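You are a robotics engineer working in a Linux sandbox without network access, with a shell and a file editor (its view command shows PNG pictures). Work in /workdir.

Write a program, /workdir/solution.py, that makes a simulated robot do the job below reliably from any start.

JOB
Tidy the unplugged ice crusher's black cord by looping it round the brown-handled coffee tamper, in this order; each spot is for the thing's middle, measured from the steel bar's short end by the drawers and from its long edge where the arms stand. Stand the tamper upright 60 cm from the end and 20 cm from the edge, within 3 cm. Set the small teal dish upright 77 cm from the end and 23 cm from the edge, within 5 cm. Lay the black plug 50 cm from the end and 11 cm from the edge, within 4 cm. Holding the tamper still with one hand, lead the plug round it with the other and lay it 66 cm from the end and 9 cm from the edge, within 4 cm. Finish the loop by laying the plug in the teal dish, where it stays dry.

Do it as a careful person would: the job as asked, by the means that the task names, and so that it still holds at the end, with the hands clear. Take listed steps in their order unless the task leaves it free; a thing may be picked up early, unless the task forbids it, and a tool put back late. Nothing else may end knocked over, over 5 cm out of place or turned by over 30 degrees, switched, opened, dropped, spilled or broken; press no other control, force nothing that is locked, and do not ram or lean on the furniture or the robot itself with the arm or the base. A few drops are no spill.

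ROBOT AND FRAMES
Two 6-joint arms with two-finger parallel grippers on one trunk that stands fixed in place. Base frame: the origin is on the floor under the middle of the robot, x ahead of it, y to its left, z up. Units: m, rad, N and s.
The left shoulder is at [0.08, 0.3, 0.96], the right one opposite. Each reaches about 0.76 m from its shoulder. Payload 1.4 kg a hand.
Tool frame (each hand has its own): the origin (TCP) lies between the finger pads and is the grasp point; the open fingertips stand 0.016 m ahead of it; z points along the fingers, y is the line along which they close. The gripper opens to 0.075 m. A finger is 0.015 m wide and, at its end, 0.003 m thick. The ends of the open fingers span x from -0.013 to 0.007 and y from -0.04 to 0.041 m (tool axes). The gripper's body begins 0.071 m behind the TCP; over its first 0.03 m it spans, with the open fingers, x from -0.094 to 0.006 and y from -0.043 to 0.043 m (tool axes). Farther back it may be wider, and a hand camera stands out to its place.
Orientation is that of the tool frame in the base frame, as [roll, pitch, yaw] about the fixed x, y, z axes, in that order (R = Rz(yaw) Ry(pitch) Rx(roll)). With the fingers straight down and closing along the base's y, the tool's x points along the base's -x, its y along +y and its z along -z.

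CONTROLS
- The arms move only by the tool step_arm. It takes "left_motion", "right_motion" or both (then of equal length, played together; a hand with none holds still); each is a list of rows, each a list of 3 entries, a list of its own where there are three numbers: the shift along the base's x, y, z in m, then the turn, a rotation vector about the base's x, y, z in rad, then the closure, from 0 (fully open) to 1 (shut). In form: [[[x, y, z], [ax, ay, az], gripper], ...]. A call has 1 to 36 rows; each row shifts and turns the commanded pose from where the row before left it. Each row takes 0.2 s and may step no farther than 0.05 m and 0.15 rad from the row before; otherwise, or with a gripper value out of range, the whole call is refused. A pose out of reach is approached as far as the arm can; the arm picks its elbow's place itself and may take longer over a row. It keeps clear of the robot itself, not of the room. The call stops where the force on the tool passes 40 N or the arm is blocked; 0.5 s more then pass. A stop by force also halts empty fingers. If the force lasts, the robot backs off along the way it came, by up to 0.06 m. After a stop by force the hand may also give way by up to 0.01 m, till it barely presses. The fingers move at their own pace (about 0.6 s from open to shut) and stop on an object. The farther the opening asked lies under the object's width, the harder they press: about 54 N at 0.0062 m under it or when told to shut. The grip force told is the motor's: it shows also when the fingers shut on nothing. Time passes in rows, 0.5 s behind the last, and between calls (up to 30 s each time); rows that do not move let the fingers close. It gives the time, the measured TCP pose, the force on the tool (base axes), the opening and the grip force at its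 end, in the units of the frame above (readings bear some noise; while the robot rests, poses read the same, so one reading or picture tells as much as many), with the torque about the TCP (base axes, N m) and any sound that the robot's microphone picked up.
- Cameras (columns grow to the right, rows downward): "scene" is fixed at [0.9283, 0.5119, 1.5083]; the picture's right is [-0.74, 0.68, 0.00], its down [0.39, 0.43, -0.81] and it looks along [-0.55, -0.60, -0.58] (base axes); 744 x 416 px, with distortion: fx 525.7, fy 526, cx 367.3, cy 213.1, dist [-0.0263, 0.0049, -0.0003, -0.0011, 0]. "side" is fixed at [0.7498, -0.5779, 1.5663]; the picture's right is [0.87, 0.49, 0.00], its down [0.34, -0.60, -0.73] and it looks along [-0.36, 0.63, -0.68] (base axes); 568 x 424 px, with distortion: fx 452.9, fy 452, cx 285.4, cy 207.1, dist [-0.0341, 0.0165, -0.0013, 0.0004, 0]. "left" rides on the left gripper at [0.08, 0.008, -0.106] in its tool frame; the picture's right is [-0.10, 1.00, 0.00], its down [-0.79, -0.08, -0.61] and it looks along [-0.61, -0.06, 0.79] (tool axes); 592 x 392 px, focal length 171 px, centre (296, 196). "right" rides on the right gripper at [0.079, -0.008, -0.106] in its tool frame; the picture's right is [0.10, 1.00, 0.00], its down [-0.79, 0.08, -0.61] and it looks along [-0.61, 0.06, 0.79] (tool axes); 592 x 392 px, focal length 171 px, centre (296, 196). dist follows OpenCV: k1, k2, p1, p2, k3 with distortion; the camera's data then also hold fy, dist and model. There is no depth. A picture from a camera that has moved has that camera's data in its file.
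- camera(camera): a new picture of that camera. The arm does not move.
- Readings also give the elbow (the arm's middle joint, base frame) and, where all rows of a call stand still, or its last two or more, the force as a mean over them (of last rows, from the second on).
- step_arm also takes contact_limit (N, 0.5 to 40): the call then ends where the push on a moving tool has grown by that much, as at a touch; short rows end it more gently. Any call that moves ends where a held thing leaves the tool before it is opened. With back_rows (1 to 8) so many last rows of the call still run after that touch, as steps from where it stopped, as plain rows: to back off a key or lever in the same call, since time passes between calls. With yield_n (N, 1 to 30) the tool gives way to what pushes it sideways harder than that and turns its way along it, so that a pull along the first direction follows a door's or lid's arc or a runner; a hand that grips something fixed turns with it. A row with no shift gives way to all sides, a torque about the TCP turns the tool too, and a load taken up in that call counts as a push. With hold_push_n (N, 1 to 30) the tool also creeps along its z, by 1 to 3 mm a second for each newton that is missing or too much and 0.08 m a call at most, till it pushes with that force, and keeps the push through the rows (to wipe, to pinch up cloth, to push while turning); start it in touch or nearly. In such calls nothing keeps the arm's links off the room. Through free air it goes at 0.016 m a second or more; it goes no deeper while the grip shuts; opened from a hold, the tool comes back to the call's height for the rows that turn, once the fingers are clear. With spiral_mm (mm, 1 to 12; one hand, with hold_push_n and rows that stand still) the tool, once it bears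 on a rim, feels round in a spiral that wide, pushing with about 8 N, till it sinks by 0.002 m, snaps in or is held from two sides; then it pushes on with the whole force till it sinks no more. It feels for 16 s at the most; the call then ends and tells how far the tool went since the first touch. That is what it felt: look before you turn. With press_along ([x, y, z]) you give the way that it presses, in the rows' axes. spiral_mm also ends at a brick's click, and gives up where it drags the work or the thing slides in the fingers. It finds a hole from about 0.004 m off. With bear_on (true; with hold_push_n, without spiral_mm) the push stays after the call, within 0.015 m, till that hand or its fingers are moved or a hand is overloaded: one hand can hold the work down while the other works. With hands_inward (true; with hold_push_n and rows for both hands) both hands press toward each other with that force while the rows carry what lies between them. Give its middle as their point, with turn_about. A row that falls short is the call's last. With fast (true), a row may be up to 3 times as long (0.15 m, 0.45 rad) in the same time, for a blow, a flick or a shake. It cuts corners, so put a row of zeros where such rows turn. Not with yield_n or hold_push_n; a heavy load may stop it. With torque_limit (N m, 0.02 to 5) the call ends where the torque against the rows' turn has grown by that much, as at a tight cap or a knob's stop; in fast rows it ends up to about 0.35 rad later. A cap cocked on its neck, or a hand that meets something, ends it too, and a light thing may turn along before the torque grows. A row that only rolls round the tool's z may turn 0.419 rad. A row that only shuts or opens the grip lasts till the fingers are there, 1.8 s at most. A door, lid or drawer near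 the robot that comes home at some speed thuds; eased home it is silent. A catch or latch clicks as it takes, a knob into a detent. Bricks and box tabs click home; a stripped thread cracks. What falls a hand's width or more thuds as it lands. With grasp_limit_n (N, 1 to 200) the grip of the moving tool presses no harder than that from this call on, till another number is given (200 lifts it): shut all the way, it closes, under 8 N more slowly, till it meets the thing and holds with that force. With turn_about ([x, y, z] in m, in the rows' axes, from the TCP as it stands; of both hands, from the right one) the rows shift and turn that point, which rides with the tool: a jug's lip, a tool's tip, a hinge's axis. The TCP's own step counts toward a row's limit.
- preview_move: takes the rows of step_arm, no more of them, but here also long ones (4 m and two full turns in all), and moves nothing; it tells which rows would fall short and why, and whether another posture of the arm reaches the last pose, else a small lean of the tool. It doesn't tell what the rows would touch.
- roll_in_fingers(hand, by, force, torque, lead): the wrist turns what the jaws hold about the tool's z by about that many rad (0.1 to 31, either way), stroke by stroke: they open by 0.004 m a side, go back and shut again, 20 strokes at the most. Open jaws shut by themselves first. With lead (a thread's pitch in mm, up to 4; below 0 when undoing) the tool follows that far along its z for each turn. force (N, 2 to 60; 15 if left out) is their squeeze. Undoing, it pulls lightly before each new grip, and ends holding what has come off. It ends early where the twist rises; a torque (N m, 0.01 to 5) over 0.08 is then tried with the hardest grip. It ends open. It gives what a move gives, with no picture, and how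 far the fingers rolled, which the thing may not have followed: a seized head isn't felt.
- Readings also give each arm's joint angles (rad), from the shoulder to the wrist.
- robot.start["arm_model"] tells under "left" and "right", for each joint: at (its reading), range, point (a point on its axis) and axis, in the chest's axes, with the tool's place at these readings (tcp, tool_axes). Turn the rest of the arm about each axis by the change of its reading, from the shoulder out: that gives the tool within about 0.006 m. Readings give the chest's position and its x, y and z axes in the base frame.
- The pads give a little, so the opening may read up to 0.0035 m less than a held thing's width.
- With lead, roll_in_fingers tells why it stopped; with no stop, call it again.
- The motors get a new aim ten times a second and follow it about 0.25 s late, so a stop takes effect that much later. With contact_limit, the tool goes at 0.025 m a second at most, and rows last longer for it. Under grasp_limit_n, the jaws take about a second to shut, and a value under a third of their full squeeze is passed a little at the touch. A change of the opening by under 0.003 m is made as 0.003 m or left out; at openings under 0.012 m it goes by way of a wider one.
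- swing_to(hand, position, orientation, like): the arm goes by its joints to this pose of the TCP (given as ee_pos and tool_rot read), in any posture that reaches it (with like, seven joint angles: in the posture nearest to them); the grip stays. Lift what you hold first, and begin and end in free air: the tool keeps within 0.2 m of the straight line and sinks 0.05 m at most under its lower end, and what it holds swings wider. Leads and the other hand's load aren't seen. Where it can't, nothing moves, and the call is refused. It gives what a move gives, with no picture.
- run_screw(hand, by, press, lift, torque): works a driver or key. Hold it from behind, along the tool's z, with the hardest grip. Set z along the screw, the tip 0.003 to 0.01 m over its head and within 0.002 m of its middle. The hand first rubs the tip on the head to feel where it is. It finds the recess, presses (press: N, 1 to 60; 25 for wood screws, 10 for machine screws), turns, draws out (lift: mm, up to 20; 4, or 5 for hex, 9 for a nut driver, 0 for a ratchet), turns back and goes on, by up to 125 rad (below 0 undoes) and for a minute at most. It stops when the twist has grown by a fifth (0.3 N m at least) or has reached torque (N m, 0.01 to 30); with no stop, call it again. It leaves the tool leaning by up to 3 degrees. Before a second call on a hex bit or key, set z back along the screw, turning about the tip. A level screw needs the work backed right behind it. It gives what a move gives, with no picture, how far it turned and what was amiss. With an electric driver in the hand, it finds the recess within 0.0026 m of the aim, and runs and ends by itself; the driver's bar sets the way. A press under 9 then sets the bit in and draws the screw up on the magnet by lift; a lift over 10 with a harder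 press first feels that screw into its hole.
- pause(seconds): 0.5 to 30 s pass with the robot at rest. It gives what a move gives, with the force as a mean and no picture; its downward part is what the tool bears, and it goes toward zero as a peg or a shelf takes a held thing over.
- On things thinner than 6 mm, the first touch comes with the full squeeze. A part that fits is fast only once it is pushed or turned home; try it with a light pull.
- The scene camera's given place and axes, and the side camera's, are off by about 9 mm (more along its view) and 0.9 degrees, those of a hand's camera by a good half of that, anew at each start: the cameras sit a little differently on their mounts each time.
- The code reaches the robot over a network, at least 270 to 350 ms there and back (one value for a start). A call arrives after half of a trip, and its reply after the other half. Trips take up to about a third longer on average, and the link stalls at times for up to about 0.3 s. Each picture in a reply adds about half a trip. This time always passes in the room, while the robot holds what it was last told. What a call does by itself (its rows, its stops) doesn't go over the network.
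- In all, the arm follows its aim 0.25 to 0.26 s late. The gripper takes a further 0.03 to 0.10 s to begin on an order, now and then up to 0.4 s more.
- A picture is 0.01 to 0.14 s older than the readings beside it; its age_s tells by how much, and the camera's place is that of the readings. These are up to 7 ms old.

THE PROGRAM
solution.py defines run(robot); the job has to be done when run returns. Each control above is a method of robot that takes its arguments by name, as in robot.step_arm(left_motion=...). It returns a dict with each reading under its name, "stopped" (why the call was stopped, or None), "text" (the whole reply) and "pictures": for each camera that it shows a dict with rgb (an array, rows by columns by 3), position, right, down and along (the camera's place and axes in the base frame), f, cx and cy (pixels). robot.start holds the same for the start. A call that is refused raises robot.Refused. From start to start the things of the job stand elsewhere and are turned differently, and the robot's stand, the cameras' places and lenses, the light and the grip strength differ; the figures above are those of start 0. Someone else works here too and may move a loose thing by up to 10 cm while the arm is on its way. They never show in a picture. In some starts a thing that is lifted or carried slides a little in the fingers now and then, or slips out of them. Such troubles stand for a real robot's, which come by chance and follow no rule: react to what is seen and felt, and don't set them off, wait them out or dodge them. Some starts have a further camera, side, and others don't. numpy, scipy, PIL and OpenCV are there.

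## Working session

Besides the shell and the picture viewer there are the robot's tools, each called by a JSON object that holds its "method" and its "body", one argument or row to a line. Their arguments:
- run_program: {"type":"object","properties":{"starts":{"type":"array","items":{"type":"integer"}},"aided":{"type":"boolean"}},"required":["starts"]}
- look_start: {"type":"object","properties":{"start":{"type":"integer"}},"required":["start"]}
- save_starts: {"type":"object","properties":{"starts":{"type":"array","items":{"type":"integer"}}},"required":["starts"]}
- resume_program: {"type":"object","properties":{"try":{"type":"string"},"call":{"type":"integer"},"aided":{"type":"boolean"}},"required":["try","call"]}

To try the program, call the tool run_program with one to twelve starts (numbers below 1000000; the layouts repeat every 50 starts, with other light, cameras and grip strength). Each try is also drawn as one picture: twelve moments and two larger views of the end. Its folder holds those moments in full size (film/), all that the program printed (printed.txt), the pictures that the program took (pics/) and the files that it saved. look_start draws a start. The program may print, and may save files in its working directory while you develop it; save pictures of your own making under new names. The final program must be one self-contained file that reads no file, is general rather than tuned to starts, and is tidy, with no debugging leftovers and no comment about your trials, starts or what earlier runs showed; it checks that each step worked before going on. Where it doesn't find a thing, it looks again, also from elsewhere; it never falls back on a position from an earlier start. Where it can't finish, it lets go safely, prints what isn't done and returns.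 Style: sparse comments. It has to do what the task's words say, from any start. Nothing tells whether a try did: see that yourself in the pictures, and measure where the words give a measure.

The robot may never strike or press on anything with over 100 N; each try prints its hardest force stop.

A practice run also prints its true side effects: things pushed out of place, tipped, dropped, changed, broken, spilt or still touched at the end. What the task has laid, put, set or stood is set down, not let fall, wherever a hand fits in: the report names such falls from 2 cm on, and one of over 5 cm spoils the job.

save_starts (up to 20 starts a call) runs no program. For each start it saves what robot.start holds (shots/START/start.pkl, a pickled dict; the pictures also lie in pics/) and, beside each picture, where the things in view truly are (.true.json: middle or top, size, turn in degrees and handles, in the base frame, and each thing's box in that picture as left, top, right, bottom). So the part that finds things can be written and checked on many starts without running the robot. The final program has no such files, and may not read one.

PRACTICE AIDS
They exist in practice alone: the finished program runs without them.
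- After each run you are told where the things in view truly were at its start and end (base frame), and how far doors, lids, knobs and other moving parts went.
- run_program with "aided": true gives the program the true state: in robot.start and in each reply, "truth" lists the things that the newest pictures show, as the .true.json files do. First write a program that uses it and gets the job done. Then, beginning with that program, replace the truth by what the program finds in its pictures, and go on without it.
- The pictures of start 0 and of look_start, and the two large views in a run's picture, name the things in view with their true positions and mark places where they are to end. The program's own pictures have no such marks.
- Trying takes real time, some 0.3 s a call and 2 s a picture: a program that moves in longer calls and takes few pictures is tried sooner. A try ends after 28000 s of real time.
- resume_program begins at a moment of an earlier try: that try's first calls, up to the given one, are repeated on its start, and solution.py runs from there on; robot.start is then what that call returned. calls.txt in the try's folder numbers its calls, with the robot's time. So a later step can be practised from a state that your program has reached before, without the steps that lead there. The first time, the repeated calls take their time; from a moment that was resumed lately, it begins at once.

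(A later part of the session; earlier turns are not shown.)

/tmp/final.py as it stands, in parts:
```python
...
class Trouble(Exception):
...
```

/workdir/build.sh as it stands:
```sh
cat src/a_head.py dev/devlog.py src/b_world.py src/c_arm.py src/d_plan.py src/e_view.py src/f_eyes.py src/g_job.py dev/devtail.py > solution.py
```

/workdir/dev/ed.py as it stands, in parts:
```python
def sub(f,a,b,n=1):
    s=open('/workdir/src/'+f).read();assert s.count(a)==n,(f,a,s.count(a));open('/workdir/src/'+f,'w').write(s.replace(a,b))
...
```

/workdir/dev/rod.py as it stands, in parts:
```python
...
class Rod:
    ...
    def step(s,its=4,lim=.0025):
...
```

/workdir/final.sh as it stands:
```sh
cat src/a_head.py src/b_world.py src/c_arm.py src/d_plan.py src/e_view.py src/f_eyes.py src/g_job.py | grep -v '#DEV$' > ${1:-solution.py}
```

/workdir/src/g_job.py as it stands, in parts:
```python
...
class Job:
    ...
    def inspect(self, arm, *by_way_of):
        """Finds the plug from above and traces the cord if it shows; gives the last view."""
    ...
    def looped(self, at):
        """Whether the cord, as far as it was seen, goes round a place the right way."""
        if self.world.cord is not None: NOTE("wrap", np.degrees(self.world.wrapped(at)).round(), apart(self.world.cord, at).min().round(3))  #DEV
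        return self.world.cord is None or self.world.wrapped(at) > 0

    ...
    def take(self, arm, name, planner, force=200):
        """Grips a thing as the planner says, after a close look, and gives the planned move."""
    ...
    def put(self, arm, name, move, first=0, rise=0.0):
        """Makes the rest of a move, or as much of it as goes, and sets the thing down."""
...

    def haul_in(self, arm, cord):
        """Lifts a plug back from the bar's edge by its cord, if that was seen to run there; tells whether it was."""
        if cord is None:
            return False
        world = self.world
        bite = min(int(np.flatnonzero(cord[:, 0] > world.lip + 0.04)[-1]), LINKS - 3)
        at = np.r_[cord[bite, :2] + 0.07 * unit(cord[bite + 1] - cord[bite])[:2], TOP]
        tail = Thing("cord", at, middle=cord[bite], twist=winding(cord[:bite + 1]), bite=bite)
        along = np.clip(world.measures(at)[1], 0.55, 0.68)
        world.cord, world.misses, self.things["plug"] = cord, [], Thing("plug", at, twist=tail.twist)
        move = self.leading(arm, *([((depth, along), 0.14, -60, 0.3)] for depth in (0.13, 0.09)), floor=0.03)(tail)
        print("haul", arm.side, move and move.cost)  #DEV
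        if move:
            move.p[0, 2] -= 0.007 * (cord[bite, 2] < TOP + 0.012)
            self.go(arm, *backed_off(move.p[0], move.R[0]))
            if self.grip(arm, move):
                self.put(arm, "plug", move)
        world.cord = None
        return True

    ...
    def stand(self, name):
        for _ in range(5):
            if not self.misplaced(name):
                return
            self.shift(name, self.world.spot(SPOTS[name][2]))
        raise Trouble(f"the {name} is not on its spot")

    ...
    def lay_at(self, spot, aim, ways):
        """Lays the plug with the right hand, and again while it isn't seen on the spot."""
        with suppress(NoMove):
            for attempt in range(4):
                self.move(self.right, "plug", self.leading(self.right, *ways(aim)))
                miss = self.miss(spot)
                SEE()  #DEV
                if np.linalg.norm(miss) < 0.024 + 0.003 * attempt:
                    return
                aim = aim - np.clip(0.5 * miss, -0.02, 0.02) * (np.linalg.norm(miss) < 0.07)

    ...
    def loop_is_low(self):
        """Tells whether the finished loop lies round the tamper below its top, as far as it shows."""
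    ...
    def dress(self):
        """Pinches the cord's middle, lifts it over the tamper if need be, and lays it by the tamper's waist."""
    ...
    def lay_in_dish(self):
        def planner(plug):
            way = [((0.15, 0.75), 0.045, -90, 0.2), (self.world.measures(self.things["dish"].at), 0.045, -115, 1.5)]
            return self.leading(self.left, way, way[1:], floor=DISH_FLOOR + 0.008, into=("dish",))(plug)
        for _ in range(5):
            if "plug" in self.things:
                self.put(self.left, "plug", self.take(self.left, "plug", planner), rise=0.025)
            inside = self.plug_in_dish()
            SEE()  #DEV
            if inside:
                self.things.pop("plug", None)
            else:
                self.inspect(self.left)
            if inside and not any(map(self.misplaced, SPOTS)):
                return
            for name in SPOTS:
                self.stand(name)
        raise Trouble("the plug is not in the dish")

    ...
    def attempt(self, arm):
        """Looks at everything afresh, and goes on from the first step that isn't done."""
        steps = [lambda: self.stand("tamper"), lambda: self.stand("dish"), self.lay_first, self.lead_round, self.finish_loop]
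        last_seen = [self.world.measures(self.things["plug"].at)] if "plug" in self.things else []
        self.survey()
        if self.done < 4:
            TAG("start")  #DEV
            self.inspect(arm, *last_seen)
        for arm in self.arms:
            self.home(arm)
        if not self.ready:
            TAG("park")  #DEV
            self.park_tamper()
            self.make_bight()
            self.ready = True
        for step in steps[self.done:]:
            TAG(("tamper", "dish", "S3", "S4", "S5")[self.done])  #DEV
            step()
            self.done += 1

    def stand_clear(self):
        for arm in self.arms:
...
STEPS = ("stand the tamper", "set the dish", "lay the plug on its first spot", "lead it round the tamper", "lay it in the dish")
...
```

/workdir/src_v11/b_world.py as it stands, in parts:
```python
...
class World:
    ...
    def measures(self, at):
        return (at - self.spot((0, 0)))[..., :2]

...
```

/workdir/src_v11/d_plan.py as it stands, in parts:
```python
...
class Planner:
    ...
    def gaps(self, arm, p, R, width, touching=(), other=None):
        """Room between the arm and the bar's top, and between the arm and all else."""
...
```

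```bash
cd /workdir; for v in 8 9 10 11; do echo == $v; grep -n -A14 "def loop_is_low" src_v$v/g_job.py | grep -v "print\|\"\"\"" | cut -c1-190; done; ls -la --time-style=full-iso -d src_v*; cat runs/057_start379/printed.txt | tail -12; ls runs/057_start379
```

```text
== 8
== 9
498:    def loop_is_low(self):
500-        world, tamper = self.world, self.things["tamper"]
501-        points = np.vstack([around(tamper.at + (0.03, along, 0.05), 0.08, 0.04) for along in (-0.06, 0, 0.11)])
502-        for arm in (self.right, self.left):
503-            views = []
504-            self.home(self.left if arm is self.right else self.right)
505-            for far in (0.3, 0.28, 0.32):
506-                views.append(self.view_of(arm, points, far, views))
507-            if self.eyes.follow_loop(views):
508-                gaps = apart(world.cord, tamper.at)
509-                height = world.cord[gaps < gaps.min() + 0.03, 2].mean() - TOP
511-                return self.looped(tamper.at) and height < 0.8 * tamper.height
512-        return True
== 10
497:    def loop_is_low(self):
499-        world, tamper = self.world, self.things["tamper"]
500-        points = np.vstack([around(tamper.at + (0.03, along, 0.05), 0.08, 0.04) for along in (-0.06, 0, 0.11)])
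501-        for arm in (self.right, self.left):
502-            views = []
503-            self.home(self.left if arm is self.right else self.right)
504-            for far in (0.3, 0.28, 0.32):
505-                views.append(self.view_of(arm, points, far, views))
506-            if self.eyes.follow_loop(views):
507-                gaps = apart(world.cord, tamper.at)
508-                height = world.cord[gaps < gaps.min() + 0.03, 2].mean() - TOP
510-                return self.looped(tamper.at) and height < 0.8 * tamper.height
511-        return True
== 11
501:    def loop_is_low(self):
503-        world, tamper = self.world, self.things["tamper"]
504-        points = np.vstack([around(tamper.at + (0.03, along, 0.05), 0.08, 0.04) for along in (-0.06, 0, 0.11)])
505-        for arm in (self.right, self.left):
506-            views = []
507-            self.home(self.left if arm is self.right else self.right)
508-            for far in (0.3, 0.28, 0.32):
509-                views.append(self.view_of(arm, points, far, views))
510-            if self.eyes.follow_loop(views):
511-                gaps = apart(world.cord, tamper.at)
512-                height = world.cord[gaps < gaps.min() + 0.03, 2].mean() - TOP
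514-                return height < 0.9 * tamper.height if gaps.min() < 0.012 else self.looped(tamper.at)
515-        return True
drwxr-xr-x 2 agent agent 4096 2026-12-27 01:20:51.036346857 +0000 src_v1
drwxr-xr-x 2 agent agent 4096 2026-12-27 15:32:15.693407585 +0000 src_v10
drwxr-xr-x 2 agent agent 4096 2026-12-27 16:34:24.809882915 +0000 src_v11
drwxr-xr-x 2 agent agent 4096 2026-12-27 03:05:54.310975657 +0000 src_v2
drwxr-xr-x 2 agent agent 4096 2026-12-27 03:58:51.928536274 +0000 src_v3
drwxr-xr-x 2 agent agent 4096 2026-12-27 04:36:57.923529224 +0000 src_v4
drwxr-xr-x 2 agent agent 4096 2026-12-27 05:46:07.219882100 +0000 src_v5
drwxr-xr-x 2 agent agent 4096 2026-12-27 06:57:42.250956624 +0000 src_v6
drwxr-xr-x 2 agent agent 4096 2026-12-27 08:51:47.290301364 +0000 src_v7
drwxr-xr-x 2 agent agent 4096 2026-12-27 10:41:56.392802909 +0000 src_v8
drwxr-xr-x 2 agent agent 4096 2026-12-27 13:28:26.831020932 +0000 src_v9
arch [199 590] 88
Stopped: the left hand can't move the plug
missed S5 0.0089
arch [207 634] 88
loop right 100 106 -117 11 61
arch [205 616] 140
arch [216 636] 144
loop right 105 111 -120 13 69
loop right 73 89 241 28 41
S3 [117 488] th -21 true [116 493  20]
S4 [100 664] th -69 true [ 99 665  22]
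S5 true [239 767  39] tamper [205 603] dish [235 785]
cal.pkl
calls.txt
film
film.png
log.pkl
notes.txt
pics
printed.txt
solution.py
state_S3_168.pkl
state_S4_198.pkl
state_S5_258.pkl
state_S5_373.pkl
state_bend_91.pkl
state_hand0_37.pkl
state_hand1_57.pkl
state_park_19.pkl
```

```bash
cd /workdir; cp -r src src_v12; cat > /tmp/e.py <<'EOF'
import sys; sys.path.insert(0,'dev')
from ed import sub, cut
f='src/g_job.py'
sub(f,"""            way = [((0.15, 0.75), 0.045, -90, 0.2), (self.world.measures(self.things["dish"].at), 0.045, -115, 1.5)]""",
"""            way = [((0.15, 0.75), 0.055, -90, 0.2), (self.world.measures(self.things["dish"].at), 0.055, -115, 1.5)]""")
sub(f,"""                self.put(self.left, "plug", self.take(self.left, "plug", planner), rise=0.025)
            inside""","""                try:
                    self.put(self.left, "plug", self.take(self.left, "plug", planner), rise=0.025)
                except NoMove:
                    self.inspect(self.left)
                    if not self.haul_in(self.left, self.world.cord, 0.06):
                        raise
                    self.inspect(self.left)
                    continue
            inside""")
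sub(f,'''    def haul_in(self, arm, cord):
        """Lifts a plug back from the bar's edge by its cord, if that was seen to run there; tells whether it was."""''',
'''    def haul_in(self, arm, cord, lift=0.14):
        """Lifts a plug that can't be gripped back by its cord, if that was seen; tells whether it was."""''')
sub(f,"[((depth, along), 0.14, -60, 0.3)]","[((depth, along), lift, -60, 0.3)]")
sub(f,'''    def loop_is_low(self):
        """Tells whether the finished loop lies round the tamper below its top, as far as it shows."""''',
'''    def loop_lies_well(self, ceiling):
        """Tells whether the finished loop goes round the tamper below this height, as far as it shows."""''')
sub(f,"return height < 0.9 * tamper.height if gaps.min() < 0.012 else self.looped(tamper.at)",
"return height < 0.7 * tamper.height if gaps.min() < 0.012 else self.looped(tamper.at) and height < ceiling")
sub(f,'''        for attempt in range(4):
            if attempt:
                self.dress()
            self.lay_in_dish()
            if self.loop_is_low():
                return
        print("Not done: the plug lies in the dish, but the cord does not stay low round the tamper")''',
'''        for attempt in range(5):
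            if attempt:
                self.dress()
            self.lay_in_dish()
            if self.loop_lies_well(self.things["tamper"].height if attempt < 2 else np.inf):
                return
        print("Not done: the plug lies in the dish, but the cord does not stay round the tamper")''')
sub(f,'''            step()
            self.done += 1
''','''            step()
            depth, along = 100 * self.world.measures(self.things[name].at)
            print(f"Done: {STEPS[self.done]}; the {name} is {along:.1f} cm from the end and {depth:.1f} cm from the edge")
            self.done += 1
''')
sub(f,"        for step in steps[self.done:]:","        for step, name in steps[self.done:]:")
sub(f,'''        steps = [lambda: self.stand("tamper"), lambda: self.stand("dish"), self.lay_first, self.lead_round, self.finish_loop]
''','''        steps = [(lambda: self.stand("tamper"), "tamper"), (lambda: self.stand("dish"), "dish"),
                 (self.lay_first, "plug"), (self.lead_round, "plug"), (self.finish_loop, "dish")]
''')
EOF
python3 /tmp/e.py; grep -n "loop_is_low" -r src dev | head; cat dev/devtail.py | head -80; sh build.sh; python3 -c "import solution"
```

```text
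src/g_job.py:525:    def loop_is_low(self):
src/g_job.py:587:            if self.loop_is_low():
_run=run
def _resume(robot):
    import json,glob
    spec=json.load(open('/workdir/dev/resume.json'))
    class U(pickle.Unpickler):
        def persistent_load(s,n): return robot if n=='robot' else globals()[n]
    job,truth=U(open(spec['state'],'rb')).load();_J[0]=job;_TRUTH.update(truth);_TAG[0]=spec['state'].split('_')[-2];LOG('start',None,0,robot.start)
    try: exec(spec['code'],dict(globals(),job=job))
    except Trouble as t: print('Stopped:',t)
def run(robot):
    try: (_resume if robot.start['clock']>0 else _run)(robot)
    finally: DUMP()Traceback (most recent call last):
  File "/tmp/e.py", line 4, in <module>
    sub(f,"""            way = [((0.15, 0.75), 0.045, -90, 0.2), (self.world.measures(self.things["dish"].at), 0.045, -115, 1.5)]""",
    ~~~^^^^^^^^^^^^^^^^^^^^^^^^^^^^^^^^^^^^^^^^^^^^^^^^^^^^^^^^^^^^^^^^^^^^^^^^^^^^^^^^^^^^^^^^^^^^^^^^^^^^^^^^^^^^^^^^^^^^^^^^^^^^^^
    """            way = [((0.15, 0.75), 0.055, -90, 0.2), (self.world.measures(self.things["dish"].at), 0.055, -115, 1.5)]""")
    ^^^^^^^^^^^^^^^^^^^^^^^^^^^^^^^^^^^^^^^^^^^^^^^^^^^^^^^^^^^^^^^^^^^^^^^^^^^^^^^^^^^^^^^^^^^^^^^^^^^^^^^^^^^^^^^^^^^^^^^^^^^
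  File "/workdir/dev/ed.py", line 2, in sub
    s=open('/workdir/src/'+f).read();assert s.count(a)==n,(f,a,s.count(a));open('/workdir/src/'+f,'w').write(s.replace(a,b))
      ~~~~^^^^^^^^^^^^^^^^^^^
FileNotFoundError: [Errno 2] No such file or directory: '/workdir/src/src/g_job.py'
```

```bash
cd /workdir; sed -i "s#f='src/g_job.py'#f='g_job.py'#" /tmp/e.py; cat >> /tmp/e.py <<'EOF'
sub(f,'print("Not done: the plug lies in the dish, but the cord does not stay round the tamper")','raise Trouble("the plug lies in the dish, but the cord does not stay round the tamper")')
sub(f,'"lead it round the tamper", "lay it in the dish")','"lead it round the tamper", "finish the loop")')
EOF
python3 /tmp/e.py; grep -n "loop_is_low" -r src dev | head; sh build.sh; python3 -c "import solution"; sh final.sh /tmp/final.py; python3 -m py_compile /tmp/final.py; grep -n "print(" /tmp/final.py
```

```text
1997:            print(f"Done: {STEPS[self.done]}; the {name} is {along:.1f} cm from the end and {depth:.1f} cm from the edge")
2018:                print("Stopped:", trouble)
2021:    print("Not done:", "; ".join(STEPS[job.done:]))
```

```bash
cd /workdir; sh final.sh; grep -c DEV solution.py
```

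```text
0
```

{"method": "run_program", "body": {
  "starts": [400,401,402,403,404,405,406,407,408,409]
}}

```text
start 400: the program ran to its end; ended at 468 s after 227 calls; force stops 0; side effects: none; picture: runs/058_start400/film.png
truly, at the start (base frame, m): coffee tamper middle [0.514, -0.041, 0.944], turned 91.0 degrees; steel bar top top [0.83, 0.45, 0.9], turned -90.0 degrees; olive dish middle [0.598, 0.223, 0.918], turned -88.0 degrees; ice crusher plug middle [0.594, -0.268, 0.921], turned 154.0 degrees; copper jigger middle [0.55, -0.4, 0.943], turned 90.0 degrees; ice crusher cord middle [0.671, -0.119, 0.913]; spoon drawer middle [0.673, -0.4, 0.722], slid to 0.0 (shut 0.0, open 0.46); juice carton middle [0.565, 0.238, 0.596], turned -92.0 degrees; ice maker flap middle [0.441, 0.665, 0.671], turned to -0.0 degrees (shut 0.0, open 95.0); juice cupboard door middle [0.46, 0.139, 0.474], turned to 0.0 degrees (shut 0.0, open 105.0)
truly, at the end (base frame, m): coffee tamper middle [0.658, -0.094, 0.944], turned 90.0 degrees; steel bar top top [0.83, 0.45, 0.9], turned -90.0 degrees; olive dish middle [0.681, 0.092, 0.918], turned -88.0 degrees; ice crusher plug middle [0.679, 0.091, 0.924], turned -47.0 degrees; copper jigger middle [0.55, -0.4, 0.943], turned 90.0 degrees
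truly, parts that move: spoon drawer slides from 0 (shut) to 460 (open) mm: 0 at the start, 0 to 0 on the way, 0 at the end; ice maker flap turns from 0 (shut) to 95 (open) degrees: -0 at the start, -0 to -0 on the way, -0 at the end; juice cupboard door turns from 0 (shut) to 105 (open) degrees: 0 at the start, 0 to 0 on the way, 0 at the end; ice crusher hopper drawer slides from 0 (shut) to 170 (open) mm: 0 at the start, 0 to 0 on the way, 0 at the end; ice crusher switch turns from 0 (shut) to 44 (open) degrees: -0 at the start, -0 to -0 on the way, -0 at the end
Done: stand the tamper; the tamper is 59.4 cm from the end and 20.8 cm from the edge
Done: set the dish; the dish is 78.3 cm from the end and 23.1 cm from the edge
Done: lay the plug on its first spot; the plug is 49.6 cm from the end and 10.1 cm from the edge
Done: lead it round the tamper; the plug is 64.1 cm from the end and 7.2 cm from the edge
Done: finish the loop; the dish is 78.2 cm from the end and 22.4 cm from the edge

start 401: the program ran to its end; ended at 550 s after 260 calls; force stops 0; side effects: none; picture: runs/058_start401/film.png
truly, at the start (base frame, m): coffee tamper middle [0.417, 0.108, 0.944], turned 78.0 degrees; steel bar top top [0.68, 0.4, 0.9], turned -90.0 degrees; olive dish middle [0.589, 0.13, 0.918], turned -64.0 degrees; ice crusher plug middle [0.471, -0.355, 0.92], turned -54.0 degrees; copper jigger middle [0.4, -0.45, 0.943], turned 90.0 degrees; lid middle [0.412, 0.278, 0.711], turned -89.0 degrees; ice crusher cord middle [0.474, -0.269, 0.91]; fork middle [0.404, -0.563, 0.696], turned -108.0 degrees; teaspoon middle [0.392, -0.325, 0.692], turned -78.0 degrees; lid middle [0.412, 0.071, 0.711], turned -93.0 degrees; spoon drawer middle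 [0.523, -0.45, 0.722], slid to 0.0 (shut 0.0, open 0.46)
truly, at the end (base frame, m): coffee tamper middle [0.509, -0.142, 0.944], turned 78.0 degrees; steel bar top top [0.68, 0.4, 0.9], turned -90.0 degrees; olive dish middle [0.529, 0.04, 0.918], turned -61.0 degrees; ice crusher plug middle [0.53, 0.041, 0.926], turned -137.0 degrees; copper jigger middle [0.4, -0.45, 0.943], turned 90.0 degrees; ice crusher cord middle [0.511, -0.134, 0.915]; teaspoon middle [0.392, -0.325, 0.692], turned -78.0 degrees; ice crusher middle [0.745, -0.15, 1.06], turned 90.0 degrees; spoon drawer middle [0.523, -0.45, 0.722], slid to 0.0 (shut 0.0, open 0.46)
truly, parts that move: spoon drawer slides from 0 (shut) to 460 (open) mm: 0 at the start, 0 to 0 on the way, 0 at the end; ice crusher hopper drawer slides from 0 (shut) to 170 (open) mm: 0 at the start, 0 to 0 on the way, 0 at the end
Done: stand the tamper; the tamper is 59.7 cm from the end and 20.6 cm from the edge
Done: set the dish; the dish is 77.9 cm from the end and 22.4 cm from the edge
Done: lay the plug on its first spot; the plug is 47.5 cm from the end and 11.5 cm from the edge
Done: lead it round the tamper; the plug is 65.9 cm from the end and 8.2 cm from the edge
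Done: finish the loop; the dish is 78.1 cm from the end and 22.2 cm from the edge

start 402: the program ran to its end; ended at 506 s after 260 calls; force stops 0; side effects: none; picture: runs/058_start402/film.png
truly, at the start (base frame, m): coffee tamper middle [0.469, -0.032, 0.944], turned 42.0 degrees; steel bar top top [0.68, 0.4, 0.9], turned -90.0 degrees; olive dish middle [0.392, 0.292, 0.918], turned -46.0 degrees; ice crusher plug middle [0.586, -0.219, 0.921], turned 149.0 degrees; copper jigger middle [0.4, -0.45, 0.943], turned 90.0 degrees; lid middle [0.412, 0.278, 0.711], turned -89.0 degrees; lid middle [0.415, 0.188, 0.711], turned -92.0 degrees; fork middle [0.404, -0.563, 0.696], turned -108.0 degrees; teaspoon middle [0.392, -0.325, 0.692], turned -78.0 degrees; lid middle [0.412, 0.071, 0.711], turned -93.0 degrees; spoon drawer middle [0.523, -0.45, 0.722], slid to 0.0 (shut 0.0, open 0.46)
truly, at the end (base frame, m): coffee tamper middle [0.507, -0.145, 0.944], turned 40.0 degrees; steel bar top top [0.68, 0.4, 0.9], turned -90.0 degrees; olive dish middle [0.536, 0.032, 0.918], turned -39.0 degrees; ice crusher plug middle [0.535, 0.02, 0.927], turned -52.0 degrees; copper jigger middle [0.4, -0.45, 0.943], turned 90.0 degrees; ice crusher cord middle [0.507, -0.145, 0.928]; teaspoon middle [0.392, -0.325, 0.692], turned -78.0 degrees; spoon drawer middle [0.523, -0.45, 0.722], slid to 0.0 (shut 0.0, open 0.46); ice crusher middle [0.751, -0.147, 1.06], turned 92.0 degrees
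truly, parts that move: spoon drawer slides from 0 (shut) to 460 (open) mm: 0 at the start, 0 to 0 on the way, 0 at the end; ice crusher hopper drawer slides from 0 (shut) to 170 (open) mm: 0 at the start, 0 to 0 on the way, 0 at the end; napkin drawer slides from 0 (shut) to 460 (open) mm: 0 at the start, 0 to 0 on the way, 0 at the end; ice maker flap turns from 0 (shut) to 95 (open) degrees: -0 at the start, -0 to -0 on the way, -0 at the end
Done: stand the tamper; the tamper is 59.8 cm from the end and 20.3 cm from the edge
Done: set the dish; the dish is 77.7 cm from the end and 23.9 cm from the edge
Done: lay the plug on its first spot; the plug is 48.4 cm from the end and 11.7 cm from the edge
Done: lead it round the tamper; the plug is 66.3 cm from the end and 10.5 cm from the edge
Done: finish the loop; the dish is 77.2 cm from the end and 23.9 cm from the edge

start 403: the program ran to its end; ended at 557 s after 278 calls; force stops 0; side effects: none; picture: runs/058_start403/film.png
truly, at the start (base frame, m): coffee tamper middle [0.522, 0.104, 0.944], turned -60.0 degrees; steel bar top top [0.78, 0.5, 0.9], turned -90.0 degrees; olive dish middle [0.646, 0.31, 0.918], turned 173.0 degrees; ice crusher plug middle [0.616, -0.18, 0.919], turned 54.0 degrees; copper jigger middle [0.5, -0.35, 0.943], turned 90.0 degrees; spoon drawer middle [0.623, -0.35, 0.722], slid to 0.0 (shut 0.0, open 0.46); juice carton middle [0.515, 0.288, 0.596], turned -92.0 degrees; ice crusher cord middle [0.646, -0.174, 0.93]; juice carton middle [0.512, 0.378, 0.596], turned -89.0 degrees; juice cupboard door middle [0.41, 0.189, 0.474], turned to 0.0 degrees (shut 0.0, open 105.0)
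truly, at the end (base frame, m): coffee tamper middle [0.612, -0.041, 0.944], turned -59.0 degrees; steel bar top top [0.78, 0.5, 0.9], turned -90.0 degrees; olive dish middle [0.631, 0.143, 0.918], turned -176.0 degrees; ice crusher plug middle [0.632, 0.135, 0.925], turned 4.0 degrees; copper jigger middle [0.5, -0.35, 0.943], turned 90.0 degrees; lid middle [0.515, 0.288, 0.711], turned -92.0 degrees
truly, parts that move: spoon drawer slides from 0 (shut) to 460 (open) mm: 0 at the start, 0 to 0 on the way, 0 at the end; juice cupboard door turns from 0 (shut) to 105 (open) degrees: 0 at the start, 0 to 0 on the way, 0 at the end; ice crusher hopper drawer slides from 0 (shut) to 170 (open) mm: 0 at the start, 0 to 0 on the way, 0 at the end; napkin drawer slides from 0 (shut) to 460 (open) mm: 0 at the start, 0 to 0 on the way, 0 at the end
Done: stand the tamper; the tamper is 59.5 cm from the end and 20.6 cm from the edge
Done: set the dish; the dish is 78.2 cm from the end and 23.0 cm from the edge
Done: lay the plug on its first spot; the plug is 50.0 cm from the end and 11.6 cm from the edge
Done: lead it round the tamper; the plug is 65.8 cm from the end and 8.4 cm from the edge
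Done: finish the loop; the dish is 78.0 cm from the end and 22.5 cm from the edge

start 404: the program ran to its end; ended at 1655 s after 748 calls; force stops 0; side effects: none; picture: runs/058_start404/film.png
truly, at the start (base frame, m): coffee tamper middle [0.46, 0.002, 0.944], turned 57.0 degrees; steel bar top top [0.78, 0.4, 0.9], turned -90.0 degrees; olive dish middle [0.466, 0.233, 0.918], turned 33.0 degrees; ice crusher plug middle [0.698, -0.321, 0.919], turned 42.0 degrees; copper jigger middle [0.5, -0.45, 0.943], turned 90.0 degrees; spoon drawer middle [0.623, -0.45, 0.722], slid to 0.0 (shut 0.0, open 0.46); ice maker flap middle [0.391, 0.615, 0.671], turned to -0.0 degrees (shut 0.0, open 95.0); ice crusher cord middle [0.702, -0.291, 0.951]
truly, at the end (base frame, m): coffee tamper middle [0.608, -0.142, 0.944], turned 32.0 degrees; steel bar top top [0.78, 0.4, 0.9], turned -90.0 degrees; olive dish middle [0.644, 0.032, 0.918], turned 18.0 degrees; ice crusher plug middle [0.651, 0.024, 0.937], turned 130.0 degrees; copper jigger middle [0.5, -0.45, 0.943], turned 90.0 degrees; ice crusher cord middle [0.604, -0.122, 0.955]; lid middle [0.512, 0.278, 0.711], turned -89.0 degrees
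truly, parts that move: spoon drawer slides from 0 (shut) to 460 (open) mm: 0 at the start, 0 to 0 on the way, 0 at the end; ice maker flap turns from 0 (shut) to 95 (open) degrees: -0 at the start, -0 to -0 on the way, -0 at the end; ice crusher hopper drawer slides from 0 (shut) to 170 (open) mm: 0 at the start, 0 to 0 on the way, 0 at the end
Stopped: the cord could not be unwound
Stopped: the plug is not to be seen where it can be taken
Done: stand the tamper; the tamper is 59.5 cm from the end and 20.3 cm from the edge
Done: set the dish; the dish is 78.2 cm from the end and 23.2 cm from the edge
Done: lay the plug on its first spot; the plug is 49.0 cm from the end and 11.1 cm from the edge
Done: lead it round the tamper; the plug is 66.5 cm from the end and 9.3 cm from the edge
Done: finish the loop; the dish is 77.0 cm from the end and 23.7 cm from the edge

start 405: the program ran to its end; ended at 693 s after 349 calls; force stops 0; side effects: none; picture: runs/058_start405/film.png
truly, at the start (base frame, m): coffee tamper middle [0.507, 0.002, 0.944], turned -143.0 degrees; steel bar top top [0.78, 0.45, 0.9], turned -90.0 degrees; olive dish middle [0.657, 0.281, 0.918], turned 51.0 degrees; ice crusher plug middle [0.652, -0.191, 0.919], turned 9.0 degrees; copper jigger middle [0.5, -0.4, 0.943], turned 90.0 degrees; ice crusher cord middle [0.63, -0.201, 0.923]; spoon drawer middle [0.623, -0.4, 0.722], slid to 0.0 (shut 0.0, open 0.46); bar spoon middle [0.661, -0.37, 0.689], turned -97.0 degrees; ice maker flap middle [0.391, 0.665, 0.671], turned to -0.0 degrees (shut 0.0, open 95.0)
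truly, at the end (base frame, m): coffee tamper middle [0.609, -0.09, 0.944], turned -144.0 degrees; steel bar top top [0.78, 0.45, 0.9], turned -90.0 degrees; olive dish middle [0.633, 0.096, 0.918], turned 48.0 degrees; ice crusher plug middle [0.63, 0.088, 0.926], turned 14.0 degrees; copper jigger middle [0.5, -0.4, 0.943], turned 90.0 degrees; lid middle [0.512, 0.328, 0.711], turned -89.0 degrees; ice crusher cord middle [0.615, -0.059, 0.954]; lid middle [0.515, 0.238, 0.711], turned -92.0 degrees
truly, parts that move: spoon drawer slides from 0 (shut) to 460 (open) mm: 0 at the start, 0 to 0 on the way, 0 at the end; ice maker flap turns from 0 (shut) to 95 (open) degrees: -0 at the start, -0 to -0 on the way, -0 at the end; ice crusher hopper drawer slides from 0 (shut) to 170 (open) mm: 0 at the start, 0 to 0 on the way, 0 at the end; ice crusher switch turns from 0 (shut) to 44 (open) degrees: -0 at the start, -0 to -0 on the way, -0 at the end
Done: stand the tamper; the tamper is 59.6 cm from the end and 20.4 cm from the edge
Done: set the dish; the dish is 78.1 cm from the end and 22.6 cm from the edge
Done: lay the plug on its first spot; the plug is 50.6 cm from the end and 9.4 cm from the edge
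Done: lead it round the tamper; the plug is 64.4 cm from the end and 7.0 cm from the edge
Done: finish the loop; the dish is 78.3 cm from the end and 22.3 cm from the edge

start 406: the program ran to its end; ended at 441 s after 152 calls; force stops 0; side effects: none; picture: runs/058_start406/film.png
truly, at the start (base frame, m): coffee tamper middle [0.487, -0.057, 0.944], turned -152.0 degrees; steel bar top top [0.73, 0.45, 0.9], turned -90.0 degrees; olive dish middle [0.623, 0.24, 0.918], turned -18.0 degrees; ice crusher plug middle [0.543, -0.351, 0.921], turned -62.0 degrees; copper jigger middle [0.45, -0.4, 0.943], turned 90.0 degrees; ice crusher cord middle [0.534, -0.242, 0.911]; spoon drawer middle [0.573, -0.4, 0.722], slid to 0.0 (shut 0.0, open 0.46); juice carton middle [0.462, 0.328, 0.596], turned -89.0 degrees; juice carton middle [0.465, 0.238, 0.596], turned -92.0 degrees; juice carton middle [0.462, 0.121, 0.596], turned -93.0 degrees; ice maker flap middle [0.341, 0.665, 0.671], turned to -0.0 degrees (shut 0.0, open 95.0); juice cupboard door middle [0.36, 0.139, 0.474], turned to 0.0 degrees (shut 0.0, open 105.0)
truly, at the end (base frame, m): coffee tamper middle [0.48, 0.248, 0.944], turned -153.0 degrees; steel bar top top [0.73, 0.45, 0.9], turned -90.0 degrees; olive dish middle [0.623, 0.24, 0.918], turned -18.0 degrees; ice crusher plug middle [0.516, 0.132, 0.918], turned -15.0 degrees; copper jigger middle [0.45, -0.4, 0.943], turned 90.0 degrees; ice crusher cord middle [0.569, -0.07, 0.916]; teaspoon middle [0.442, -0.275, 0.692], turned -78.0 degrees
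truly, parts that move: spoon drawer slides from 0 (shut) to 460 (open) mm: 0 at the start, 0 to 0 on the way, 0 at the end; ice maker flap turns from 0 (shut) to 95 (open) degrees: -0 at the start, -0 to -0 on the way, -0 at the end; juice cupboard door turns from 0 (shut) to 105 (open) degrees: 0 at the start, 0 to 0 on the way, 0 at the end; ice crusher hopper drawer slides from 0 (shut) to 170 (open) mm: 0 at the start, 0 to 0 on the way, 0 at the end
Stopped: the plug is not to be seen where it can be taken
Stopped: the plug was not found
Stopped: the plug was not found
Not done: stand the tamper; set the dish; lay the plug on its first spot; lead it round the tamper; finish the loop

start 407: the program ran to its end; ended at 487 s after 232 calls; force stops 0; side effects: none; picture: runs/058_start407/film.png
truly, at the start (base frame, m): coffee tamper middle [0.481, -0.041, 0.944], turned 29.0 degrees; steel bar top top [0.73, 0.4, 0.9], turned -90.0 degrees; olive dish middle [0.603, 0.257, 0.918], turned 42.0 degrees; ice crusher plug middle [0.6, -0.27, 0.921], turned 125.0 degrees; copper jigger middle [0.45, -0.45, 0.943], turned 90.0 degrees; juice carton middle [0.462, 0.278, 0.596], turned -89.0 degrees; spoon drawer middle [0.573, -0.45, 0.722], slid to 0.0 (shut 0.0, open 0.46); ice crusher cord middle [0.634, -0.154, 0.913]; ice maker flap middle [0.341, 0.615, 0.671], turned to -0.0 degrees (shut 0.0, open 95.0); juice carton middle [0.462, 0.071, 0.596], turned -93.0 degrees
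truly, at the end (base frame, m): coffee tamper middle [0.554, -0.141, 0.944], turned 27.0 degrees; steel bar top top [0.73, 0.4, 0.9], turned -90.0 degrees; olive dish middle [0.582, 0.034, 0.918], turned 33.0 degrees; ice crusher plug middle [0.575, 0.026, 0.924], turned -73.0 degrees; copper jigger middle [0.45, -0.45, 0.943], turned 90.0 degrees; ice crusher cord middle [0.552, -0.124, 0.939]; teaspoon middle [0.442, -0.325, 0.692], turned -78.0 degrees
truly, parts that move: spoon drawer slides from 0 (shut) to 460 (open) mm: 0 at the start, 0 to 0 on the way, 0 at the end; ice maker flap turns from 0 (shut) to 95 (open) degrees: -0 at the start, -0 to -0 on the way, -0 at the end; ice crusher hopper drawer slides from 0 (shut) to 170 (open) mm: 0 at the start, 0 to 0 on the way, 0 at the end; napkin drawer slides from 0 (shut) to 460 (open) mm: 0 at the start, 0 to 0 on the way, 0 at the end
Done: stand the tamper; the tamper is 59.6 cm from the end and 20.4 cm from the edge
Done: set the dish; the dish is 77.9 cm from the end and 22.8 cm from the edge
Done: lay the plug on its first spot; the plug is 48.8 cm from the end and 12.2 cm from the edge
Done: lead it round the tamper; the plug is 67.6 cm from the end and 9.1 cm from the edge
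Done: finish the loop; the dish is 77.4 cm from the end and 22.2 cm from the edge

start 408: the program ran to its end; ended at 516 s after 251 calls; force stops 0; side effects: none; picture: runs/058_start408/film.png
truly, at the start (base frame, m): coffee tamper middle [0.479, -0.011, 0.944], turned -62.0 degrees; steel bar top top [0.78, 0.5, 0.9], turned -90.0 degrees; olive dish middle [0.538, 0.213, 0.918], turned 11.0 degrees; ice crusher plug middle [0.61, -0.111, 0.92], turned -136.0 degrees; copper jigger middle [0.5, -0.35, 0.943], turned 90.0 degrees; spoon drawer middle [0.623, -0.35, 0.722], slid to 0.0 (shut 0.0, open 0.46); bar spoon middle [0.661, -0.32, 0.689], turned -97.0 degrees; ice crusher cord middle [0.627, -0.017, 0.912]; juice cupboard door middle [0.41, 0.189, 0.474], turned to 0.0 degrees (shut 0.0, open 105.0)
truly, at the end (base frame, m): coffee tamper middle [0.609, -0.039, 0.944], turned -62.0 degrees; steel bar top top [0.78, 0.5, 0.9], turned -90.0 degrees; olive dish middle [0.623, 0.135, 0.918], turned 9.0 degrees; ice crusher plug middle [0.62, 0.136, 0.927], turned -129.0 degrees; copper jigger middle [0.5, -0.35, 0.943], turned 90.0 degrees; ice crusher cord middle [0.614, -0.043, 0.946]
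truly, parts that move: spoon drawer slides from 0 (shut) to 460 (open) mm: 0 at the start, 0 to 0 on the way, 0 at the end; juice cupboard door turns from 0 (shut) to 105 (open) degrees: 0 at the start, 0 to 0 on the way, 0 at the end; ice crusher hopper drawer slides from 0 (shut) to 170 (open) mm: 0 at the start, 0 to 0 on the way, 0 at the end
Done: stand the tamper; the tamper is 60.1 cm from the end and 20.4 cm from the edge
Done: set the dish; the dish is 77.9 cm from the end and 22.9 cm from the edge
Done: lay the plug on its first spot; the plug is 47.8 cm from the end and 11.2 cm from the edge
Done: lead it round the tamper; the plug is 66.6 cm from the end and 10.4 cm from the edge
Done: finish the loop; the dish is 77.2 cm from the end and 21.3 cm from the edge

start 409: the program ran to its end; ended at 482 s after 228 calls; force stops 0; side effects: none; picture: runs/058_start409/film.png
truly, at the start (base frame, m): coffee tamper middle [0.464, 0.089, 0.944], turned 176.0 degrees; steel bar top top [0.73, 0.45, 0.9], turned -90.0 degrees; olive dish middle [0.41, 0.3, 0.918], turned 99.0 degrees; ice crusher plug middle [0.515, -0.277, 0.921], turned -179.0 degrees; copper jigger middle [0.45, -0.4, 0.943], turned 90.0 degrees; ice crusher cord middle [0.562, -0.123, 0.915]; spoon drawer middle [0.573, -0.4, 0.722], slid to 0.0 (shut 0.0, open 0.46); juice carton middle [0.462, 0.328, 0.596], turned -89.0 degrees; juice carton middle [0.465, 0.238, 0.596], turned -92.0 degrees; juice carton middle [0.462, 0.121, 0.596], turned -93.0 degrees; ice maker flap middle [0.341, 0.665, 0.671], turned to -0.0 degrees (shut 0.0, open 95.0); juice cupboard door middle [0.36, 0.139, 0.474], turned to 0.0 degrees (shut 0.0, open 105.0)
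truly, at the end (base frame, m): coffee tamper middle [0.557, -0.088, 0.944], turned -174.0 degrees; steel bar top top [0.73, 0.45, 0.9], turned -90.0 degrees; olive dish middle [0.585, 0.09, 0.918], turned 100.0 degrees; ice crusher plug middle [0.581, 0.084, 0.926], turned -32.0 degrees; copper jigger middle [0.45, -0.4, 0.943], turned 90.0 degrees; ice crusher cord middle [0.561, -0.08, 0.93]; teaspoon middle [0.442, -0.275, 0.692], turned -78.0 degrees
truly, parts that move: spoon drawer slides from 0 (shut) to 460 (open) mm: 0 at the start, 0 to 0 on the way, 0 at the end; ice maker flap turns from 0 (shut) to 95 (open) degrees: -0 at the start, -0 to -0 on the way, -0 at the end; juice cupboard door turns from 0 (shut) to 105 (open) degrees: 0 at the start, 0 to 0 on the way, 0 at the end; ice crusher hopper drawer slides from 0 (shut) to 170 (open) mm: 0 at the start, 0 to 0 on the way, 0 at the end
Done: stand the tamper; the tamper is 60.3 cm from the end and 20.2 cm from the edge
Done: set the dish; the dish is 77.8 cm from the end and 23.0 cm from the edge
Done: lay the plug on its first spot; the plug is 50.2 cm from the end and 10.7 cm from the edge
Done: lead it round the tamper; the plug is 65.2 cm from the end and 7.4 cm from the edge
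Done: finish the loop; the dish is 77.9 cm from the end and 22.9 cm from the edge
```

View /workdir/runs/058_start406/film.png

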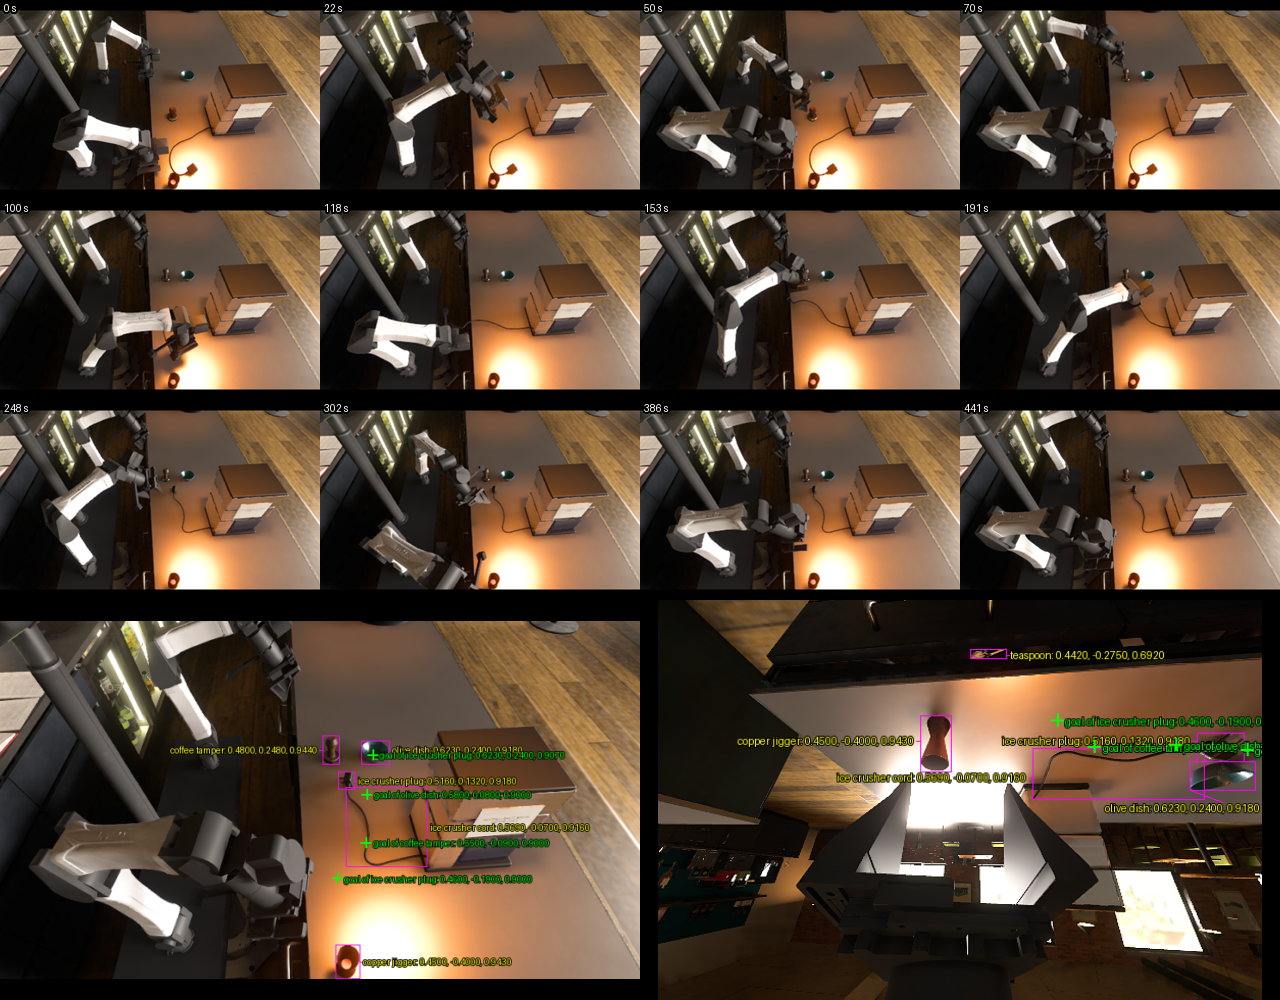

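```bash
cd /workdir; ls runs/058_start406 runs/058_start406/film; ls runs/058_start406/pics | grep png | tr '\n' ' '; cut -c1-150 runs/058_start406/calls.txt | sed -n 30,110p
```

```text
runs/058_start406:
calls.txt
film
film.png
pics
printed.txt
solution.py

runs/058_start406/film:
00_0s.png
01_22s.png
02_50s.png
03_70s.png
04_100s.png
05_118s.png
06_153s.png
07_191s.png
08_248s.png
09_302s.png
10_386s.png
11_441s.png
000_left.png 000_right.png 000_scene.png 000_side.png 006_left.png 007_right.png 010_right.png 013_right.png 015_right.png 019_right.png 025_left.png 040_left.png 044_right.png 084_right.png 087_right.png 090_right.png 093_right.png 095_right.png 098_right.png 121_right.png 124_right.png 126_right.png 129_right.png 131_right.png 134_right.png 136_right.png 143_left.png 144_right.png 146_right.png 149_left.png 151_left.png 153_left.png 156_left.png 158_left.png 161_left.png 169_left.png 170_right.png 172_right.png 174_right.png 177_right.png 179_right.png 181_right.png 184_right.png 186_right.png 30 72.2 s camera
31 74.6 s step_arm
32 81.5 s step_arm
33 81.8 s camera
34 84.2 s step_arm
35 86.0 s step_arm
36 87.4 s step_arm
37 89.1 s step_arm
38 90.5 s step_arm
39 92.4 s step_arm
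40 94.4 s step_arm
41 96.2 s step_arm
42 98.1 s step_arm
43 99.9 s step_arm
44 101.8 s step_arm
45 103.6 s step_arm
46 105.5 s step_arm
47 107.4 s step_arm
48 109.3 s step_arm
49 111.1 s step_arm
50 113.0 s step_arm
51 114.8 s step_arm
52 116.6 s step_arm
53 118.5 s step_arm
54 120.3 s step_arm
55 122.2 s step_arm
56 124.0 s step_arm
57 125.9 s step_arm
58 127.2 s step_arm
59 128.4 s step_arm
60 129.9 s step_arm
61 131.0 s step_arm
62 132.7 s step_arm
63 134.7 s step_arm
64 136.3 s step_arm
65 136.6 s camera
66 144.2 s step_arm
67 144.6 s camera
68 153.2 s step_arm
69 153.6 s camera
70 163.0 s step_arm
71 163.4 s camera
72 170.6 s step_arm
73 170.9 s camera
74 181.1 s step_arm
75 181.5 s camera
76 190.7 s step_arm
77 192.4 s step_arm
78 194.1 s step_arm
79 195.5 s step_arm
80 197.3 s step_arm
81 198.6 s step_arm
82 200.5 s step_arm
83 202.3 s step_arm
84 204.2 s step_arm
85 206.1 s step_arm
86 208.0 s step_arm
87 209.9 s step_arm
88 210.9 s step_arm
89 212.2 s step_arm
90 214.1 s step_arm
91 215.1 s step_arm
92 217.1 s step_arm
93 219.2 s step_arm
94 221.1 s step_arm
95 221.4 s camera
96 229.1 s step_arm
97 229.5 s camera
98 238.4 s step_arm
99 238.7 s camera
100 247.8 s step_arm
101 248.2 s camera
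102 256.0 s step_arm
103 256.4 s camera
104 265.0 s step_arm
105 265.4 s camera
106 273.6 s step_arm
107 273.9 s camera
108 285.2 s step_arm
109 286.2 s step_arm
110 287.3 s step_arm
```

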